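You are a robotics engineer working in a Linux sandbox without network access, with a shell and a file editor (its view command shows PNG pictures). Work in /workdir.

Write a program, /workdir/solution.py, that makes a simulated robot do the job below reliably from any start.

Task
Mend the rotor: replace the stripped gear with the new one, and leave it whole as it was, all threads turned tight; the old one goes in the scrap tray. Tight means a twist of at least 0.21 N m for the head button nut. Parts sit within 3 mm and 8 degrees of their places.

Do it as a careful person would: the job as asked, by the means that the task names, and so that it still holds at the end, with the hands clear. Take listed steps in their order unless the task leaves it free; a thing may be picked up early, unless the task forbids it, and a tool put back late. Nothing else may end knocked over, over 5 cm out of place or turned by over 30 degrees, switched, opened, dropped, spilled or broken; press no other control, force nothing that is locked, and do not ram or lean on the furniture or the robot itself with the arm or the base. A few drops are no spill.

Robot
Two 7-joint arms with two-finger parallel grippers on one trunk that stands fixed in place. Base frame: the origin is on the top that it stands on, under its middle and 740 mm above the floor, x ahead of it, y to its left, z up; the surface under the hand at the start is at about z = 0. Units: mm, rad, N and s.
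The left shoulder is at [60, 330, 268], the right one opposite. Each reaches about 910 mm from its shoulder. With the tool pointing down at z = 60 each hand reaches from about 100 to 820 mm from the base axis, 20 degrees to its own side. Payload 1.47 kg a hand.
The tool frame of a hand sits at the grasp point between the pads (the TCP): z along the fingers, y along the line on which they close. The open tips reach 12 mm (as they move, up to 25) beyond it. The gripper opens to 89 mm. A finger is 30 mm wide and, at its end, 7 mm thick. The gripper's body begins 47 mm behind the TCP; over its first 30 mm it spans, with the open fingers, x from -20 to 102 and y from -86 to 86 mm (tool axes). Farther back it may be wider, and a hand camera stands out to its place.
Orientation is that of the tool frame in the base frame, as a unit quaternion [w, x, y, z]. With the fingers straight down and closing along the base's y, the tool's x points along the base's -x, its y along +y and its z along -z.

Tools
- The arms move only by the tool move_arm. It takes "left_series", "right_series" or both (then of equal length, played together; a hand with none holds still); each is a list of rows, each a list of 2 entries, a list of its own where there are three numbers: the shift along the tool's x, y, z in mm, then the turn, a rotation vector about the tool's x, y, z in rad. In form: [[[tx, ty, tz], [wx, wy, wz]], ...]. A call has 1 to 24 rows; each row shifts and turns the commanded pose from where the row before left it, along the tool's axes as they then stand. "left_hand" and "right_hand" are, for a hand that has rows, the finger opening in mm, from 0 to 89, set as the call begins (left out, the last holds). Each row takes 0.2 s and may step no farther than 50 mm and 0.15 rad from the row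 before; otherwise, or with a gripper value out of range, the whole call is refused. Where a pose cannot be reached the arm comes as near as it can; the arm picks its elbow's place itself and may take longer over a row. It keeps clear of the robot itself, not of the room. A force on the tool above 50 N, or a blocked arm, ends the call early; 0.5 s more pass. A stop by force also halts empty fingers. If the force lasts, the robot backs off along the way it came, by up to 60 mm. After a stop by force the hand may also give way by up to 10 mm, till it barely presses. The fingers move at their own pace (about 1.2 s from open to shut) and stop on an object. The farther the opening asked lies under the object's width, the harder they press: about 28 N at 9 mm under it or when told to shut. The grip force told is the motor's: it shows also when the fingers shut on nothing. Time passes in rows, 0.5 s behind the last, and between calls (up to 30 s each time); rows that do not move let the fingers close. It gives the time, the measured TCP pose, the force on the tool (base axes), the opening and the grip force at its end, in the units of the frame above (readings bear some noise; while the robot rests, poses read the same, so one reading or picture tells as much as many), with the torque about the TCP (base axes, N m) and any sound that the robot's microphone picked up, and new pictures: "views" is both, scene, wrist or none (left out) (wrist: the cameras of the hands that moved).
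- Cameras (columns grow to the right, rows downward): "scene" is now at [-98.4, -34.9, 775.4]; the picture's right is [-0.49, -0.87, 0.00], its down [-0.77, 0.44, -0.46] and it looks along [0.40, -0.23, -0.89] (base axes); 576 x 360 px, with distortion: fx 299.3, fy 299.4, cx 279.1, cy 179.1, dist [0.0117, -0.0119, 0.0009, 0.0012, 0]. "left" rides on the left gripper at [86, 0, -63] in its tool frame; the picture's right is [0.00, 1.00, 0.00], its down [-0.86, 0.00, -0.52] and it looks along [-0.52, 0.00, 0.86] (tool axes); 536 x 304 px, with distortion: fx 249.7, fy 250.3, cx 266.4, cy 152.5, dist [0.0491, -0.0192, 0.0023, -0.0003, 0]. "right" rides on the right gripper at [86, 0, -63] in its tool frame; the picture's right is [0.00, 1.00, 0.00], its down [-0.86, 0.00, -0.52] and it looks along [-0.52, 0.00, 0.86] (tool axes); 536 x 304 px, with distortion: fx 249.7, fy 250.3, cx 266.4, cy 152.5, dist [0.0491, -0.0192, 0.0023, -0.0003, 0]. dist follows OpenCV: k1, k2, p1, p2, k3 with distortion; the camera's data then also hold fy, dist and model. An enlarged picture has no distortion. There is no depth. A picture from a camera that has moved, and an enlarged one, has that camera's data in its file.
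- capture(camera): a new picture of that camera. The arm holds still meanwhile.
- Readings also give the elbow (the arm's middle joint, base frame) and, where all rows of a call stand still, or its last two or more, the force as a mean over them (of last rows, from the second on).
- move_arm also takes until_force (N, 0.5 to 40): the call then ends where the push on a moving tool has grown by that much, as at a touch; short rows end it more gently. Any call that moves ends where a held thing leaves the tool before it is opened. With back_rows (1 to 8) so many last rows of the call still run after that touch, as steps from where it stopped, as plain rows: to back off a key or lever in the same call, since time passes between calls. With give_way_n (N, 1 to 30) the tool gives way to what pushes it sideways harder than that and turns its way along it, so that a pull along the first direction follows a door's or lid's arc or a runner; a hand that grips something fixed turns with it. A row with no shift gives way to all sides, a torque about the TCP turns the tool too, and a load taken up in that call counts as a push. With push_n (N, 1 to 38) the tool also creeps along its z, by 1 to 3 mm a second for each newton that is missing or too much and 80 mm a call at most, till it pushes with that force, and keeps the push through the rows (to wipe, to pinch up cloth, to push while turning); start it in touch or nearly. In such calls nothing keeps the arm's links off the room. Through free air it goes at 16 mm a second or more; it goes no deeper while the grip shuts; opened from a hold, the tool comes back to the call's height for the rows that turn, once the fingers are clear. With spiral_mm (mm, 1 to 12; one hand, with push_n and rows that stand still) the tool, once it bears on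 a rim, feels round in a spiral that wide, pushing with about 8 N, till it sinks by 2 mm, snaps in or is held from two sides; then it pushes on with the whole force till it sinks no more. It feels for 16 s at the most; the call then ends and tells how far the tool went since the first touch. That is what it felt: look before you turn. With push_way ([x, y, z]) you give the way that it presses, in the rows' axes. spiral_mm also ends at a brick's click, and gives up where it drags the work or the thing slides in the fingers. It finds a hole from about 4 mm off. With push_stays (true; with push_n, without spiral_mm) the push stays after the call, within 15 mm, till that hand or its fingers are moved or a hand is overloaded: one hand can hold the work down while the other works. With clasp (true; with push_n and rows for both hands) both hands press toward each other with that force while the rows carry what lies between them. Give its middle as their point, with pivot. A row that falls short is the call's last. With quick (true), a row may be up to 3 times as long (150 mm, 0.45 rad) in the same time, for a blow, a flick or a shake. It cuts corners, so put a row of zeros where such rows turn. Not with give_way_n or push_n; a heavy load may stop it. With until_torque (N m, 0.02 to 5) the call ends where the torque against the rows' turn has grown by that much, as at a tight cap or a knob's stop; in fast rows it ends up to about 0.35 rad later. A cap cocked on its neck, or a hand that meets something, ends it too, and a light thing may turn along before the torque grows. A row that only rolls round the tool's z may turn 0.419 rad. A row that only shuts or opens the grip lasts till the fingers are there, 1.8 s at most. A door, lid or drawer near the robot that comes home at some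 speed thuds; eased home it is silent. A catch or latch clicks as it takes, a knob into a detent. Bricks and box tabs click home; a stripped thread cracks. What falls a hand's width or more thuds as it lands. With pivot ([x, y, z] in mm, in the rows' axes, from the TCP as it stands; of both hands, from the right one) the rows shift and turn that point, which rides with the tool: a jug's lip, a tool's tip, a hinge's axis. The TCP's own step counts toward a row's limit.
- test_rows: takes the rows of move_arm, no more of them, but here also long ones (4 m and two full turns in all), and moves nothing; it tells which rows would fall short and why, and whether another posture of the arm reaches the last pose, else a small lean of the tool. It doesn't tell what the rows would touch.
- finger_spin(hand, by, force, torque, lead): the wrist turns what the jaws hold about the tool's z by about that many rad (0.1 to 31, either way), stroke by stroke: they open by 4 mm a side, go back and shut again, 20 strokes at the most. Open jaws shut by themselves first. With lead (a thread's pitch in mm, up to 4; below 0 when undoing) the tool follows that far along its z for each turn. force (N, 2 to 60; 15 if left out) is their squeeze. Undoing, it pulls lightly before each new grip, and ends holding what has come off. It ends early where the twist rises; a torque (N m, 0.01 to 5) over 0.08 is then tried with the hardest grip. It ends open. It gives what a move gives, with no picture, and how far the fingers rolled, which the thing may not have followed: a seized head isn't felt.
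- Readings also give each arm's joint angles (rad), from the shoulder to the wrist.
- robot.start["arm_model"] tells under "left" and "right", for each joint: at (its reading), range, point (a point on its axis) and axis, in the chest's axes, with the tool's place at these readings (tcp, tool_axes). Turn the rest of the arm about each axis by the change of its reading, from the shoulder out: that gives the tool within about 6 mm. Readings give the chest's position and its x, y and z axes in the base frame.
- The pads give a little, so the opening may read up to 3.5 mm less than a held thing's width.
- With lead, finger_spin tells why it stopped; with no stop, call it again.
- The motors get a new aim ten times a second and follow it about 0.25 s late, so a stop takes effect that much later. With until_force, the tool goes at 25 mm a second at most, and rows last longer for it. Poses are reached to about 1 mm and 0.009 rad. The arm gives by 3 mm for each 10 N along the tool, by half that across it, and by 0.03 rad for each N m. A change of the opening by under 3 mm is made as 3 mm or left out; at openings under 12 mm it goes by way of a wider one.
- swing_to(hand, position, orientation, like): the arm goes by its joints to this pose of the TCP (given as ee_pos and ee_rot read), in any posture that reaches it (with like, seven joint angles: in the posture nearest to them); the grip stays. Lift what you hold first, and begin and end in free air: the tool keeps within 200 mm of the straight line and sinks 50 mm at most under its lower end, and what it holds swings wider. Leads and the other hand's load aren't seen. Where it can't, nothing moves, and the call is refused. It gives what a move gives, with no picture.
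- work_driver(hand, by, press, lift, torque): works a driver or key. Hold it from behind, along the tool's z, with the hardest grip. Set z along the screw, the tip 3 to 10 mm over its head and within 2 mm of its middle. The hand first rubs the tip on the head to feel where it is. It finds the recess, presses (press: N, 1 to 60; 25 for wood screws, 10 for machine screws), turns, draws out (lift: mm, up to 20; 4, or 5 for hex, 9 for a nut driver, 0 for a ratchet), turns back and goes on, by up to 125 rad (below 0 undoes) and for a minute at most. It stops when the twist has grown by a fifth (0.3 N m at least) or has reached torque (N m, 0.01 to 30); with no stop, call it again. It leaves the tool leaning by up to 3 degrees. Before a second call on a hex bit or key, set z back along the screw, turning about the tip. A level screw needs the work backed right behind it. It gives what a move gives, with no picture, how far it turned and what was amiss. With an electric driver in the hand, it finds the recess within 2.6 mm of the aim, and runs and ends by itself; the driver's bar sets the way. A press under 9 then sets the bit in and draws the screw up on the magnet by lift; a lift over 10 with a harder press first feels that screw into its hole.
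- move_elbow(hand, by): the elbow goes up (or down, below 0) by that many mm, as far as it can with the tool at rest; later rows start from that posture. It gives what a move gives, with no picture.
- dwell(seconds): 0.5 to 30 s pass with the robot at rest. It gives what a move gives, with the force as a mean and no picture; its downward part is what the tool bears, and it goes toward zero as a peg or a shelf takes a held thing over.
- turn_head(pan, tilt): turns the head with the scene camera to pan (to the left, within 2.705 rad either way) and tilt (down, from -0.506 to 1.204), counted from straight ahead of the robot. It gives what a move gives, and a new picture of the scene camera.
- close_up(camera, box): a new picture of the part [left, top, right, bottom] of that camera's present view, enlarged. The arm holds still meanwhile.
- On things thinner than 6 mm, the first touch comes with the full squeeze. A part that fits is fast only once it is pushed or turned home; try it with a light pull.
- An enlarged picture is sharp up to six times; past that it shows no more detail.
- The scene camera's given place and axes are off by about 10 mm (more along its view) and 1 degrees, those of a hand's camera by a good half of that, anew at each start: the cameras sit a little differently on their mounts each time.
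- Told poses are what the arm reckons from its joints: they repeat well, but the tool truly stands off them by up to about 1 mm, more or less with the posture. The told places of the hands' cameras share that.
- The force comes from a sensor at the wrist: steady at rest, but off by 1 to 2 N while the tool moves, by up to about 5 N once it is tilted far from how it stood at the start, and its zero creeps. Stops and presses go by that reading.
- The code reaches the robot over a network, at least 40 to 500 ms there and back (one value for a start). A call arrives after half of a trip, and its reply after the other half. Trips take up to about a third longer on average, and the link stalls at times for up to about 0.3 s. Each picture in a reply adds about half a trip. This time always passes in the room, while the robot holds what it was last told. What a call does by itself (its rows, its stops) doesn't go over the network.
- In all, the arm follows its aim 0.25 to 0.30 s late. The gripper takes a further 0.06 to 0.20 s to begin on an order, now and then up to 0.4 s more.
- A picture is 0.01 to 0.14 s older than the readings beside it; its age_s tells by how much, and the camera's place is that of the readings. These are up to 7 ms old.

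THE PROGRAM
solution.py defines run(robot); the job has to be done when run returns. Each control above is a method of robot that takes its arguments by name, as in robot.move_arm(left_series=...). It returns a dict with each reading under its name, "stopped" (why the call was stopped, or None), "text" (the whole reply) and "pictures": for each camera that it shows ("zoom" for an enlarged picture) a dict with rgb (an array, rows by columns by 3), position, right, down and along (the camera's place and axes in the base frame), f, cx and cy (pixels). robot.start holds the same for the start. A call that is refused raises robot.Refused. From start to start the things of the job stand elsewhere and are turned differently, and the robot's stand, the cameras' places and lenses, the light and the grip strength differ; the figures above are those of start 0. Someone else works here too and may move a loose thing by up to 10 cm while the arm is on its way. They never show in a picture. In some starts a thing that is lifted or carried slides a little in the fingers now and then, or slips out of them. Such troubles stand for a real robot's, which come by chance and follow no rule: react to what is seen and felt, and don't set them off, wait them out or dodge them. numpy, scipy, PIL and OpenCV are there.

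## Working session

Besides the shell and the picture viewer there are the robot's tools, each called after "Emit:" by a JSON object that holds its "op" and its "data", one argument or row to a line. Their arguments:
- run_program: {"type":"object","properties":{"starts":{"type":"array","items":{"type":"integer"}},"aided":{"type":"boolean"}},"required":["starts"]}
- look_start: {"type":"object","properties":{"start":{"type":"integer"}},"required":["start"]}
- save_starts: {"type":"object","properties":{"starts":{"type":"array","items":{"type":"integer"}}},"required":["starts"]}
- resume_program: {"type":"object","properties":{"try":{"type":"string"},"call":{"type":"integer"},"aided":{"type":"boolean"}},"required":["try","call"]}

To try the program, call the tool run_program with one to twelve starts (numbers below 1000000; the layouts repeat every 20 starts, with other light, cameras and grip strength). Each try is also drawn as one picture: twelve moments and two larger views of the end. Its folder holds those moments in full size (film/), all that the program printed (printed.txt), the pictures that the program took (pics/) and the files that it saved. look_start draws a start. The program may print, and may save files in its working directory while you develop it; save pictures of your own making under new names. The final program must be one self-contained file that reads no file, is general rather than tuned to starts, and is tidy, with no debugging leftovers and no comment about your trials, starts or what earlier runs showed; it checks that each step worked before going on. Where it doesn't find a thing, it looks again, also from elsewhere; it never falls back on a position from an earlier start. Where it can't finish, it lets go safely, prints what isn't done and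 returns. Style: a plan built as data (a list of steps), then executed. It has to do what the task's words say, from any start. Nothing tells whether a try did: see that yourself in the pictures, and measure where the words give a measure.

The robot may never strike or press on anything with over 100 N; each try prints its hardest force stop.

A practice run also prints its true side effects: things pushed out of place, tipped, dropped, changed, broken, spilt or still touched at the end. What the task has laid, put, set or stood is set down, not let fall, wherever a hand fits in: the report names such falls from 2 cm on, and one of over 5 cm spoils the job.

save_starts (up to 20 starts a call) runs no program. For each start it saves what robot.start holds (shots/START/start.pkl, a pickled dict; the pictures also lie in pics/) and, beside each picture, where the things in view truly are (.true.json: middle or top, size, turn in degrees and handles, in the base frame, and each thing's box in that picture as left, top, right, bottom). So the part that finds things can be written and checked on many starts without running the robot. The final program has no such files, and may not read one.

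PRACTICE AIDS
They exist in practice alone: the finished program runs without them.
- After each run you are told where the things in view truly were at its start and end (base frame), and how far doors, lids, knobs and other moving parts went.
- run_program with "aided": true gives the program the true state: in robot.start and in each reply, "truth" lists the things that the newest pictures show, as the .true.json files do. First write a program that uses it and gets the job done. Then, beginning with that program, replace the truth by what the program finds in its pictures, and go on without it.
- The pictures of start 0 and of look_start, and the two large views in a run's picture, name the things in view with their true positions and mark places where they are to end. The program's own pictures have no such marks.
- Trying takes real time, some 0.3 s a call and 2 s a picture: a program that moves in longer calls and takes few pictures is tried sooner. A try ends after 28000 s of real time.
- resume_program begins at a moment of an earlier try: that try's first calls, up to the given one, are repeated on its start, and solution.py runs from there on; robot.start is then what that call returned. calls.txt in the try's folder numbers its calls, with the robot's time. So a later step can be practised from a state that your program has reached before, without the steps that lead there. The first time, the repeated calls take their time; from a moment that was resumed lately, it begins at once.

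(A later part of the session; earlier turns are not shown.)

```bash
cd /workdir; ls; ls src dev runs; wc -l src/*; cat src/a_geom.py src/b_shapes.py
```

```text
dev
pics
runs
shots
solution.py
src
start0
dev:
base.py
e1.py
e2.py
e3.py
e4.py
e5.py
e6.py
e7.py
exp.py
fixstart.py
mont.py
picio.py
st4.py
vis.py

runs:
002_start1
003_start4
004_start4
005_start4
006_start4
007_start4
008_start4
009_start0
009_start1
009_start10
009_start12
009_start13
009_start17
009_start18
009_start3
010_start3
011_start3
012_start3
013_start0
013_start1
013_start3
013_start4
014_start0

src:
a_geom.py
b_shapes.py
c_vision.py
d_search.py
e_arm.py
f_job.py
   72 src/a_geom.py
   94 src/b_shapes.py
  187 src/c_vision.py
  156 src/d_search.py
  149 src/e_arm.py
  471 src/f_job.py
 1129 total
"""Mend the rotor: strip the mast, scrap the old gear, fit the new one and rebuild the stack.

The right arm does the work and sees with its own camera. Lengths are in mm, angles in rad,
poses are 4 x 4 matrices in the base frame. A thing's own frame lies in the middle of its foot.
"""
import cv2
import numpy as np
from scipy.ndimage import distance_transform_edt, map_coordinates
from scipy.spatial import ConvexHull
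from scipy.spatial.transform import Rotation

UP = np.array([0.0, 0.0, 1.0])


# ---------------------------------------------------------------- geometry

def frame(shift=(0, 0, 0), turn=(0, 0, 0)):
    pose = np.eye(4)
    pose[:3, :3] = Rotation.from_rotvec(turn).as_matrix()
    pose[:3, 3] = shift
    return pose


def upright(x, y, z, yaw=0.0):
    return frame((x, y, z), (0, 0, yaw))


def carry(pose, points):
    return np.asarray(points) @ pose[:3, :3].T + pose[:3, 3]


def inverse(pose):
    return np.linalg.inv(pose)


def raised(pose, height):
    return frame(height * UP) @ pose


def at_height(pose, z):
    return raised(pose, z - pose[2, 3])


def turn_of(pose):
    return Rotation.from_matrix(pose[:3, :3]).as_rotvec()


def yaw_of(pose):
    return np.arctan2(pose[1, 0], pose[0, 0])


def lean_of(pose):
    return np.arccos(np.clip(pose[2, 2], -1, 1))


def wrap(angle, period=2 * np.pi):
    return (angle + period / 2) % period - period / 2


def distance(a, b):
    return np.linalg.norm(a[:3, 3] - b[:3, 3])


def pointing_down(heading, dip=0.0):
    """Tool axes with the camera looking along heading; dip lowers the camera's side."""
    return frame(turn=(0, 0, heading)) @ frame(turn=(0, np.pi - dip, 0))


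def heading_of(tool):
    return np.arctan2(-tool[0, 1], tool[1, 1])


# ---------------------------------------------------------------- shapes

class Solid:
    """A convex piece of a thing."""

    def __init__(self, colour, points):
        hull = ConvexHull(points)
        self.colour = colour
        self.points = hull.points[hull.vertices]
        self.planes = np.unique(hull.equations.round(4), axis=0)

    def moved(self, pose):
        return Solid(self.colour, carry(pose, self.points))

    def depth(self, origin, rays):
        """How far along each ray it is met; infinite where it is missed."""
        gap = -(self.planes[:, :3] @ origin + self.planes[:, 3])
        rate = rays @ self.planes[:, :3].T
        rate[np.abs(rate) < 1e-9] = 1e-9
        reach = gap / rate
        enter = np.where(rate < 0, reach, 0).max(1)
        leave = np.where(rate > 0, reach, np.inf).min(1)
        return np.where(enter < leave, enter, np.inf)


def block(colour, xs, ys, zs):
    return Solid(colour, [(x, y, z) for x in xs for y in ys for z in zs])


def lathe(colour, rings, x=0.0, y=0.0, sides=24):
    angles = np.arange(sides) * 2 * np.pi / sides
    return Solid(colour, [(x + r * np.cos(a), y + r * np.sin(a), z) for r, z in rings for a in angles])


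def drum(colour, radius, zs, x=0.0, y=0.0, sides=24):
    return lathe(colour, [(radius, z) for z in zs], x, y, sides)


def rod(colour, radius, span, z, yaw=0.0):
    return drum(colour, radius, span, sides=16).moved(upright(0, 0, z, yaw) @ frame(turn=(0, np.pi / 2, 0)))


def around(count, *solids):
    return [s.moved(upright(0, 0, 0, 2 * np.pi * k / count)) for k in range(count) for s in solids]


def rounded_square(colour, half, corner, zs):
    angles = np.radians(np.arange(0, 91, 30))
    rim = [(half - corner + corner * np.cos(a), half - corner + corner * np.sin(a)) for a in angles]
    return Solid(colour, [(i * x, j * y, z) for x, y in rim for i in (-1, 1) for j in (-1, 1) for z in zs])


SHAPES = {
    "nut": [drum("red", 9.5, (0, 3.3)), lathe("red", [(16, 3.3), (16, 13.2), (10, 15), (3, 16)])],
    "hub": [block("steel", (-14, 14), (-12, 12), (0, 20)),
            *around(2, rod("teal", 9, (18.5, 46.5), 10), block("teal", (46.5, 74), (-7.7, 7.7), (2.4, 17.6)))],
    "driver": [drum("brass", 12, (0.5, 14)), *around(2, block("dark", (-4, 24), (12, 15.5), (4, 10)))],
    "swashplate": [drum("blue", 22, (0, 11.5)), drum("blue", 15, (11.5, 15.5)), drum("steel", 16, (15.5, 17.7)),
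                   drum("brass", 7.7, (17.7, 24)), rod("plain", 1.8, (22, 46), 5.5, np.pi / 2)],
    "bridge": [block("red", (-8, 8), (15, 36.5), (0, 9.7)), block("red", (-76, 76), (-15, 15), (0, 9.7)),
               drum("steel", 12, (9.7, 14)), block("plain", (-8, 8), (36, 40), (0, 34)),
               *around(2, drum("hole", 3, (9.7, 9.8), x=67, sides=12))],
    "collar": [drum("brass", 10.5, (0, 13.5))],
    "old gear": [drum("tan", 49, (0, 8), sides=40), drum("plain", 14, (8, 22))],
    "new gear": [drum("plain", 49.3, (0, 7.9), sides=40), drum("white", 49.3, (7.9, 8), sides=40),
                 drum("plain", 13, (8, 22)), *around(6, drum("hole", 8.5, (8, 8.1), x=30, sides=16))],
    "tray": [rounded_square("red", 70, 13, (0, 24.5))],
    "stand": [block("dark", (-85, 85), (-60, 60), (0, 15)), block("brass", (-30, 30), (-62, -53), (15, 15.2)),
              drum("plain", 36, (26, 34)), drum("plain", 5, (34, 157), sides=8),
              *around(2, drum("plain", 6, (15, 83), x=67, sides=8))],
    "board": [block("grey", (-365, 365), (-140, 140), (0, 9))],
}
# The turn after which a thing looks the same again; 0 for a round one.
PERIODS = {"nut": 0, "collar": 0, "swashplate": 0, "old gear": 0, "new gear": np.pi / 3, "tray": np.pi / 2,
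           "hub": np.pi, "driver": np.pi, "board": np.pi, "bridge": 2 * np.pi, "stand": 2 * np.pi}

BOARD_TOP = 9.0
SEATS = {"old gear": 34, "collar": 56, "bridge": 70, "swashplate": 84, "driver": 108, "hub": 126, "nut": 146}
SEATS["new gear"] = SEATS["old gear"]


def tip_reach(gap):
    """How far the finger tips reach beyond the TCP at an opening."""
    return np.interp(gap, [0, 21, 30, 44, 60, 89], [24.8, 25.4, 25.1, 24.0, 21.4, 12.6])


def fingers(gap, spare):
    """Both fingers in the tool frame, grown by spare."""
    tip, pad = tip_reach(gap), gap / 2
    rows = [(tip + spare, 7), (tip - 15, 13), (tip - 40, 27), (-47, 45)]
    return around(2, Solid("hand", [(x, y, z) for x in (-15 - spare, 15 + spare) for z, thick in rows
                                    for y in (pad - spare / 2, pad + thick + spare)]))
```

```bash
cd /workdir; cat src/c_vision.py src/d_search.py
```

```text
# ---------------------------------------------------------------- pictures

def ramp(value, low, high):
    return np.clip((value - low) / (high - low), 0, 1)


SHADES = {
    "red": lambda r, g, b: ramp((r - g) / (r + 12), 0.3, 0.56),
    "teal": lambda r, g, b: ramp((np.minimum(g, 2 * g - b) - r) / (g + 12), 0.15, 0.45),
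    "blue": lambda r, g, b: ramp((b - np.maximum(r, g)) / (b + 12), 0.1, 0.32),
    "brass": lambda r, g, b: ramp((g - b) / (g + 12), 0.3, 0.54),
    "tan": lambda r, g, b: ramp((g - b) / (g + 12), 0.12, 0.4),
    "grey": lambda r, g, b: 1 - ramp((np.maximum(r, g) - b) / (g + 12), 0.12, 0.32),
    "dark": lambda r, g, b: np.clip(np.log(100 / (g + 1)) / 0.47, -0.3, 2.0),
    "white": lambda r, g, b: np.clip(np.log((np.minimum(g, b) + 1) / 100) / 0.47, -0.8, 1.3),
}


class Lens:
    """What is learnt about the hand camera: its colour cast and how it sits on its mount."""

    def __init__(self):
        self.gains = np.ones(3)
        self.mount = np.zeros(6)

    def balance(self, rgb):
        """Scale the colours so that the grey board reads 100 in each."""
        rows, columns = rgb.shape[:2]
        pixels = cv2.blur(rgb, (3, 3))[rows // 5:rows * 2 // 3, columns // 6:-columns // 6].reshape(-1, 3) + 1.0
        warmth = np.log(pixels[:, 0] / pixels[:, 2])
        grey = np.median(pixels[np.abs(warmth) < np.percentile(np.abs(warmth), 50)], axis=0)
        self.gains = 100 / grey


def told_pose(data):
    axes = np.array([data["right"], data["down"], data["along"]]).T
    return frame(data["position"], Rotation.from_matrix(axes).as_rotvec())


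class Picture:
    def __init__(self, data, tool, gap, lens):
        self.lens, self.tool, self.gap = lens, tool, gap
        self.rgb = cv2.GaussianBlur(data["rgb"].astype(np.float32), (0, 0), 0.6)
        self.focal, self.centre = data["f"], np.array([data["cx"], data["cy"]]) - 0.5
        self.size = np.array(self.rgb.shape[1::-1])
        self.told = told_pose(data)
        self.shades = {}

    def camera(self, mount=None):
        mount = self.lens.mount if mount is None else mount
        axes, pose = self.tool[:3, :3], self.told.copy()
        pose[:3, 3] += axes @ mount[:3]
        pose[:3, :3] = frame(turn=axes @ mount[3:])[:3, :3] @ pose[:3, :3]
        return pose

    def project(self, points, mount=None):
        local = carry(inverse(self.camera(mount)), points)
        return self.centre + self.focal * local[..., :2] / np.maximum(local[..., 2:], 1.0)

    def shows(self, pixels, border=2):
        return ((pixels > border) & (pixels < self.size - 1 - border)).all(-1)

    def colours(self):
        return self.rgb * self.lens.gains

    def shade(self, colour):
        if colour not in self.shades:
            self.shades[colour] = SHADES[colour](*self.colours().transpose(2, 0, 1))
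        return self.shades[colour]

    def read(self, image, pixels):
        return map_coordinates(image, [pixels[..., 1], pixels[..., 0]], order=1, mode="nearest")

    def first_met(self, pixels, scene):
        """For each pixel, the number of the nearest solid in a list of (solid, pose); -1 for none."""
        camera = self.camera()
        rays = np.c_[(pixels - self.centre) / self.focal, np.ones(len(pixels))] @ camera[:3, :3].T
        nearest, met = np.full(len(pixels), np.inf), np.full(len(pixels), -1)
        for number, (solid, pose) in enumerate(scene):
            corners = self.project(carry(pose, solid.points))
            near = np.flatnonzero(((pixels >= corners.min(0)) & (pixels <= corners.max(0))).all(1))
            depth = solid.depth(carry(inverse(pose), camera[:3, 3]), rays[near] @ pose[:3, :3])
            closer = depth < nearest[near]
            nearest[near[closer]], met[near[closer]] = depth[closer], number
        return met

    def hand(self):
        spare = 1.5 if self.lens.mount.any() else 6.0
        return [(solid, self.tool) for solid in fingers(self.gap, spare)]


def placed(things):
    return [(solid, pose) for name, pose in things.items() for solid in SHAPES[name]]


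# ---------------------------------------------------------------- matching shapes to pictures

def outline(picture, solids, pose, others):
    """Points on the visible colour borders of a shape: own place, outward normal in the picture, colour."""
    scene = [(solid, pose) for solid in solids] + others + picture.hand()
    colours = np.array([solid.colour for solid, _ in scene] + ["none"])
    points, normals, owners = [], [], []
    for number, solid in enumerate(solids):
        if solid.colour not in SHADES and solid.colour not in ("hole", "steel"):
            continue
        pixels = picture.project(carry(pose, solid.points))
        ring = ConvexHull(pixels).vertices
        ring = np.append(ring, ring[0])
        sides = np.diff(pixels[ring], axis=0)
        lengths = np.linalg.norm(sides, axis=1)
        run = np.append(0, np.cumsum(lengths))
        steps = np.linspace(0, run[-1], int(np.clip(run[-1] / 4, 12, 120)), endpoint=False) + 0.5
        side = np.searchsorted(run, steps).clip(1, len(sides)) - 1
        points.append(np.stack([np.interp(steps, run, axis) for axis in solid.points[ring].T], 1))
        normals.append(sides[side][:, ::-1] * (1, -1) / lengths[side, None])
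        owners.append(np.full(len(steps), number))
    points, normals, owners = np.concatenate(points), np.concatenate(normals), np.concatenate(owners)
    pixels = picture.project(carry(pose, points))
    probes = np.concatenate([pixels + k * normals for k in (-0.4, 0.4, -2, 2)])
    met = picture.first_met(probes, scene).reshape(4, -1)
    inner, outer = colours[met[2]], colours[met[3]]
    own = np.isin(inner, list(SHADES))
    keep = (picture.shows(pixels, 4) & (met[0] == owners) & (inner == colours[owners]) & (inner != outer)
            & (outer == colours[met[1]]) & (outer != "hand") & (own | np.isin(outer, list(SHADES)) & (met[3] < len(solids))))
    return points[keep], np.where(own[:, None], normals, -normals)[keep], np.where(own, inner, outer)[keep]


def find_borders(picture, pixels, normals, colours, reach):
    """How far along its normal each colour really ends, in pixels; nan where no border is seen."""
    steps = np.arange(-reach - 3.0, reach + 3.1, 0.5)
    track = pixels[:, None] + steps[:, None] * normals[:, None]
    profile = np.zeros(track.shape[:2])
    for colour in set(colours):
        profile[colours == colour] = picture.read(picture.shade(colour), track[colours == colour])
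    weights = np.array([[1, 2, 3, 3, 2, 0, -2, -3, -3, -2, -1]]) / 11.0
    drop = cv2.filter2D(profile, -1, weights)[:, 5:-5]
    steps, rows = steps[5:-5], np.arange(len(drop))
    best = (drop - 0.25 * np.abs(steps) / reach)[:, 1:-1].argmax(1) + 1
    before, peak, after = (drop[rows, best + k] for k in (-1, 0, 1))
    fine = np.clip(0.5 * (after - before) / np.maximum(2 * peak - before - after, 1e-6), -1, 1)
    return np.where(peak > 0.3, steps[best] + 0.5 * fine, np.nan)


def nudged(pose, change):
    return pose @ frame(change[:3], change[3:6])


def fit(solids, guess, pictures, slack, others=(), reach=6.0, calibrate=False):
    """Fit a shape's pose to the colour borders in pictures.

    slack is how far each of the pose's six numbers may plausibly be off, in its own axes. With
    calibrate, the camera's mount is fitted too. Gives the pose and the share of borders that agree.
    """
    lens = pictures[0].lens
    slack = np.append(slack, np.array([6, 6, 6, 0.015, 0.015, 0.015]) * calibrate)
    free, state = np.flatnonzero(slack), np.append(np.zeros(6), lens.mount)
    agree = 0.0
    for share in (1, 1, 0.6, 0.4, 0.2, 0.1, 0.1):
        pose, rates, misses = nudged(guess, state), [], []
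        for picture in pictures:
            points, normals, colours = outline(picture, solids, pose, list(others))
            if len(points) < 8:
                continue
            per_mm = picture.focal / distance(picture.told, pose)
            window = max(3, int(share * reach * per_mm))
            pixels = picture.project(carry(pose, points))
            misses.append(np.stack([find_borders(picture, pixels, normals, colours, window),
                                    np.full(len(points), max(window / 4, 0.4 * per_mm)),
                                    np.full(len(points), max(1.5, 0.8 * per_mm))], 1))
            tries = [state + 1e-3 * slack * (np.arange(12) == k) for k in free]
            rates.append(np.stack([((picture.project(carry(nudged(guess, s), points), s[6:]) - pixels)
                                    * normals).sum(1) * 1e3 for s in tries], 1))
        if not misses:
            return guess, 0.0
        (miss, scale, limit), rate = np.concatenate(misses).T, np.concatenate(rates)
        seen, step = ~np.isnan(miss), np.zeros(len(free))
        miss = np.where(seen, miss, 0)
        for _ in range(4):
            weight = seen / (1 + ((miss - rate @ step) / scale) ** 2) / (3 * scale) ** 2
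            step = np.linalg.solve(rate.T * weight @ rate + np.eye(len(free)),
                                   rate.T * weight @ miss - state[free] / slack[free])
        state[free] += step * slack[free]
        lens.mount = state[6:].copy()
        agree = np.mean(seen & (np.abs(miss - rate @ step) < limit))
    return nudged(guess, state), agree


def pin_turned(pose, pictures, span=np.pi):
    """The swashplate's pose, turned by up to span to where its steel pin is seen."""
    turns = np.arange(-span, span, 0.005)
    across = np.arange(-4, 4.1, 0.4)
    x, y = np.meshgrid(across, np.arange(25, 45, 1.5))
    cos, sin = np.cos(turns)[:, None, None], np.sin(turns)[:, None, None]
    points = carry(pose, np.stack([cos * x - sin * y, sin * x + cos * y, 5.5 + 0 * cos * x], -1))
    score = np.zeros(len(turns))
    for picture in pictures:
        pixels = picture.project(points)
        light = picture.read(np.log(picture.rgb[..., 1] + 10), pixels)
        light -= np.linspace(light[..., :3].mean(-1), light[..., -3:].mean(-1), len(across), axis=-1)
        middle = pixels[:, :, len(across) // 2]
        visible = picture.shows(middle) & (picture.first_met(middle.reshape(-1, 2), picture.hand()) < 0).reshape(
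            middle.shape[:2])
        streak = np.median(light * visible[..., None], axis=1)
        score += np.minimum(np.abs(streak), 0.25) @ np.where(np.abs(across) < 1.9, 1.0, -0.5)
    return pose @ upright(0, 0, 0, turns[np.convolve(score, np.hanning(9), "same").argmax()])


# ---------------------------------------------------------------- the table from above

CELL = 2.0
CORNER = np.array([0.0, -700.0])
GRID = np.stack(np.meshgrid(*[low + CELL * np.arange(n) for low, n in zip(CORNER, (330, 600))], indexing="ij"), -1)


def cells(points):
    index = np.rint((points[..., :2] - CORNER) / CELL).astype(int)
    return index[..., 0].clip(0, GRID.shape[0] - 1), index[..., 1].clip(0, GRID.shape[1] - 1)


def paint(image, spots, value):
    """Fill the convex hull of spots, given as (column, row)."""
    hull = cv2.convexHull(np.rint(spots * 16).clip(-1e6, 1e6).astype(np.int32))
    return cv2.fillConvexPoly(image, hull, value, shift=4)


def from_above(pictures, image_of, z, hidden):
    """An image laid onto the level z; 0 where the hand or a hidden solid is in the way."""
    total, count = np.zeros(GRID.shape[:2], np.float32), np.zeros(GRID.shape[:2], np.float32)
    for picture in pictures:
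        covered = np.zeros(picture.rgb.shape[:2], np.float32)
        for solid, pose in hidden + picture.hand():
            paint(covered, picture.project(carry(pose, solid.points)), 1)
        pixels = picture.project(np.dstack([GRID, np.full(GRID.shape[:2], z)]))
        seen = picture.shows(pixels) & (picture.read(cv2.dilate(covered, np.ones((5, 5))), pixels) == 0)
        total += seen * picture.read(image_of(picture), pixels)
        count += seen
    return total / np.maximum(count, 1)


def likely_places(name, level, pictures, hidden):
    """The few upright poses on a level at which a thing's colours match the pictures best."""
    period = PERIODS[name]
    solids = sorted(SHAPES[name], key=lambda solid: solid.points[:, 2].max())
    half = int(max(np.hypot(*solid.points[:, :2].T).max() for solid in solids) / CELL) + 7
    heights = {solid.colour: level + solid.points[:, 2].max() - 1 for solid in solids[::-1] if solid.colour in SHADES}
    views = {colour: from_above(pictures, lambda p: p.shade(colour), z, hidden) for colour, z in heights.items()}
    found = []
    for yaw in np.arange(0, period or 0.01, min(0.17, 6 / half)):
        plan = np.zeros((2 * half + 1,) * 2, np.uint8)
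        for number, solid in enumerate(solids):
            paint(plan, carry(upright(0, 0, 0, yaw), solid.points)[:, 1::-1] / CELL + half, number + 1)
        colours = np.array(["none"] + [solid.colour for solid in solids])[plan]
        score, weights = 0, 0
        for colour, view in views.items():
            inside = (colours == colour).astype(np.float32)
            if inside.any():
                beside = cv2.dilate(inside, cv2.getStructuringElement(cv2.MORPH_ELLIPSE, (11, 11))) - inside
                kernel, weight = inside / inside.sum() - beside / beside.sum(), np.sqrt(inside.sum())
                score = score + weight * cv2.filter2D(view, -1, kernel, borderType=cv2.BORDER_CONSTANT)
                weights += weight
        for _ in range(3):
            row, column = np.unravel_index(score.argmax(), score.shape)
            found.append((score[row, column] / weights, upright(*GRID[row, column], level, yaw)))
            score[max(row - 10, 0):row + 11, max(column - 10, 0):column + 11] = -np.inf
    places = []
    for score, pose in sorted(found, key=lambda entry: -entry[0]):
        if score > 0.28 and all(distance(pose, other) > 20 or abs(wrap(yaw_of(pose) - yaw_of(other), period or 1)) > 2
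                               for _, other in places):
            places.append((score, pose))
    return places[:3]


def best_of(solids, places, pictures, others):
    """The best fitting of some likely places, or None where none fits."""
    best, place = 0.0, None
    for score, guess in places:
        pose, agree = fit(solids, guess, pictures, (10, 10, 2, 0, 0, 0.2), others, reach=10)
        if agree > 0.45 and agree + score > best:
            best, place = agree + score, pose
    return place


def clutter_in(pictures, board, things):
    """Where on the board something coloured stands that is none of the known things."""
    def tint(picture):
        warmth = np.log((picture.rgb[..., 0] + 5) / (picture.rgb[..., 2] + 5))
        usual = (cv2.medianBlur(np.uint8(np.clip(128 + 200 * warmth, 0, 255)), 41) - 128.0) / 200
        return np.abs(warmth - usual).astype(np.float32)

    return (from_above(pictures, tint, BOARD_TOP, placed(things)) > 0.2) & (board_margin(board) > 12)


def board_margin(board):
    """For each cell, how far inside the board's edge it lies."""
    local = carry(inverse(board), np.dstack([GRID, 0 * GRID[..., 0]]))[..., :2]
    return (SHAPES["board"][0].points[:, :2].max(0) - np.abs(local)).min(-1)


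# ---------------------------------------------------------------- room for the hand

def hand_points(gap):
    """Points on the underside of the fingers, the gripper and its camera, in the tool frame."""
    tip, pad = tip_reach(gap), gap / 2
    points = [(x, side * (pad + out), z) for x in np.linspace(-15, 15, 5) for side in (-1, 1)
              for out, z in ((0, tip), (7, tip), (13, tip - 15), (20, tip - 28), (27, tip - 40), (43, -47))]
    for xs, ys, zs in (((-24, 24), 45, (-47, -110, -170)), ((62, 108), 24, (-47, -95)), ((-56, -32), 25, (-82,))):
        points += [(x, y, z) for x in np.linspace(*xs, 5) for y in np.linspace(-ys, ys, 7) for z in zs]
    return np.array(points)


def foot_points(name):
    """Points that cover a thing's underside, in its own frame."""
    plan = np.zeros((101, 101), np.uint8)
    for solid in SHAPES[name]:
        paint(plan, solid.points[:, 1::-1] / CELL + 50, 1)
    chosen = plan - cv2.erode(plan, np.ones((3, 3)))
    chosen[::2, ::2], chosen[1::2, 1::2] = 0, 0
    chosen[::4, ::4] |= plan[::4, ::4]
    return np.c_[(np.argwhere(chosen) - 50) * CELL, np.full(chosen.sum(), 2.0)]


class Room:
    """How far points are, sideways, from anything that reaches up to them."""

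    LEVELS = np.array([10, 20, 24, 28, 32, 36, 44, 55, 70, 85, 100, 120, 150, 180, 220])

    def __init__(self, scene, board, clutter):
        far_edge = carry(board, SHAPES["board"][0].points)[:, 0].max()
        heights = np.clip((GRID[..., 0] - far_edge - 8) / 0.45, 0, 270)  # the leaflet leans back behind the board
        heights[clutter] = BOARD_TOP + 13
        for y in (-330, 0, 330):  # the robot's own feet
            heights[np.hypot(GRID[..., 0] - 40, GRID[..., 1] - y) < 60] = 270
        for solid, pose in scene:
            points = carry(pose, solid.points)
            cover = paint(np.zeros(heights.shape), (points[:, :2] - CORNER)[:, ::-1] / CELL, points[:, 2].max())
            heights = np.maximum(heights, cover)
        self.gaps = np.stack([CELL * distance_transform_edt(heights < level) for level in self.LEVELS])

    def around(self, points):
        level = (np.searchsorted(self.LEVELS, points[..., 2] - 1, "right") - 1).clip(0)
        return self.gaps[(level, *cells(points))].min(-1)
```

```bash
cd /workdir; cat src/e_arm.py
```

```text
# ---------------------------------------------------------------- the arm

CRUISE = 240.0
STILL = np.zeros(6)


class Trouble(Exception):
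    """Something kept a step from being done."""


class Arm:
    def __init__(self, robot, side):
        self.robot, self.side = robot, side
        self.shoulder = np.array([60.0, 330.0 if side == "left" else -330.0])
        self.note(robot.start)
        self.aim = self.pose

    def note(self, reply):
        w, x, y, z = reply[self.side + "_ee_rot"]
        self.pose = frame(reply[self.side + "_ee_pos"], Rotation.from_quat([x, y, z, w]).as_rotvec())
        self.twist = reply[self.side + "_moment"][2]
        self.gap = reply[self.side + "_finger_gap"]
        self.stopped = reply.get("stopped")

    def bearing(self, point):
        return np.arctan2(*(point[1::-1] - self.shoulder[::-1]))

    def easy_heading(self, point):
        """The heading at which the wrist is in the middle of its range."""
        return self.bearing(point) + np.pi

    def wrist(self, tool):
        return wrap(heading_of(tool) - self.easy_heading(tool[:3, 3]))

    def reaches(self, tool):
        span = np.linalg.norm(carry(tool, (0, 0, -250))[:2] - self.shoulder)
        return abs(self.wrist(tool)) < 2.3 and 170 < span < 740

    def play(self, rows, gap=None, **options):
        """Run rows of a shift and a turn each; true if they ran to their end."""
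        if gap is not None:
            options[self.side + "_hand"] = float(gap)
        for first in range(0, len(rows), 24):
            batch = np.array(rows[first:first + 24], float)
            self.note(self.robot.move_arm(**{self.side + "_series": batch.reshape(-1, 2, 3).tolist()}, **options))
            for row in batch:
                self.aim = nudged(self.aim, row)
            if self.stopped:
                break
        off = inverse(self.pose) @ self.aim
        if self.stopped or "give_way_n" in options or "push_n" in options:
            self.aim = self.pose
        else:
            self.aim = self.pose @ frame(off[:3, 3].clip(-0.8, 0.8), turn_of(off).clip(-0.006, 0.006))
        return not self.stopped

    def go(self, goal, step=45.0, **options):
        """Move in a straight line, turning the way that the wrist can."""
        start = self.aim
        spin = self.wrist(goal) - self.wrist(start) + self.bearing(goal[:3, 3]) - self.bearing(start[:3, 3])
        lean = turn_of(inverse(start) @ frame(turn=-spin * UP) @ goal)
        count = int(np.ceil(max(distance(start, goal) / step, (abs(spin) + np.linalg.norm(lean)) / 0.14, 1)))
        path = []
        for share in np.linspace(0, 1, count + 1):
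            path.append(frame(turn=share * spin * UP) @ start @ frame(turn=share * lean))
            path[-1][:3, 3] = start[:3, 3] + share * (goal[:3, 3] - start[:3, 3])
        moves = [inverse(a) @ b for a, b in zip(path, path[1:])]
        return self.play([np.append(move[:3, 3], turn_of(move)) for move in moves], **options)

    def move(self, goal, **options):
        """Move through free air."""
        if not self.go(goal, **options):
            raise Trouble("the arm was stopped on its way")
        if distance(self.pose, goal) > 1.2:
            self.go(goal)
        if distance(self.pose, goal) > 6:
            raise Trouble("a place is out of reach")

    def rise(self):
        if self.pose[2, 3] < CRUISE - 10:
            self.move(at_height(self.aim, CRUISE))

    def travel(self, goal, **options):
        """Go over everything on the table to the goal."""
        self.rise()
        self.move(at_height(goal, max(goal[2, 3], CRUISE)), **options)
        if goal[2, 3] < CRUISE:
            self.move(goal)

    def lower(self, z, force):
        """Go straight down to a height; true if something was touched on the way."""
        return not self.go(at_height(self.aim, z), until_force=force)

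    def grip(self, gap):
        self.play([STILL], gap)

    def grip_fixed(self, gap):
        """Close on something that cannot move, letting the hand centre itself on it."""
        self.play([STILL] * 8, gap, give_way_n=2)

    def roll(self, angle, advance=0.0, **options):
        count = int(np.ceil(abs(angle) / 0.4))
        return self.play([(0, 0, advance / count, 0, 0, angle / count)] * count, **options)

    def press(self, rows, force, **options):
        """Run rows while pushing straight down."""
        self.play(rows, push_n=force, push_way=(-self.aim[2, :3]).tolist(), **options)

    def unwind(self, goal):
        """Swing to a high pose in a plain posture."""
        x, y, z, w = Rotation.from_matrix(goal[:3, :3]).as_quat().tolist()
        posture = [float(self.bearing(goal[:3, 3])), -0.5, 0.2, 2.3, 0.1, 1.2, float(-self.wrist(goal))]
        self.note(self.robot.swing_to(hand=self.side, position=goal[:3, 3].tolist(), orientation=[w, x, y, z],
                                      like=posture))
        self.aim = self.pose


class Eye:
    """The camera on an arm."""

    def __init__(self, arm):
        self.arm, self.lens = arm, Lens()
        data = arm.robot.start["pictures"][arm.side]
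        self.mount = inverse(arm.pose) @ told_pose(data)
        self.focal, self.centre = data["f"], np.array([data["cx"], data["cy"]])
        self.size = np.array(data["rgb"].shape[1::-1], float)

    def viewpoint(self, point, heading, span, elevation):
        """The tool pose from which the camera looks at a point from span away."""
        tool = pointing_down(heading, np.arcsin(self.mount[2, 2]) - elevation)
        camera = tool @ self.mount
        tool[:3, 3] = point - span * camera[:3, 2] - camera[:3, 3]
        return tool

    def take(self, points):
        """A picture enlarged as far as it still shows all the points."""
        local = carry(inverse(self.arm.pose @ self.mount), points)
        pixels = (self.centre + self.focal * local[:, :2] / np.maximum(local[:, 2:], 1)).clip(0, self.size)
        half = self.size / 2 * np.clip((np.ptp(pixels, axis=0) / self.size).max(), 0.25, 1)
        middle = ((pixels.min(0) + pixels.max(0)) / 2).clip(half, self.size - half)
        reply = self.arm.robot.close_up(camera=self.arm.side, box=np.append(middle - half, middle + half).tolist())
        return Picture(reply["pictures"]["zoom"], self.arm.pose, self.arm.gap, self.lens)

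    def take_shape(self, solids, pose, spare):
        points = carry(pose, np.concatenate([solid.points for solid in solids]))
        return self.take(np.concatenate([points + spare * np.array(way) for way in
                                         ((1, 0, 0), (-1, 0, 0), (0, 1, 0), (0, -1, 0))]))
```

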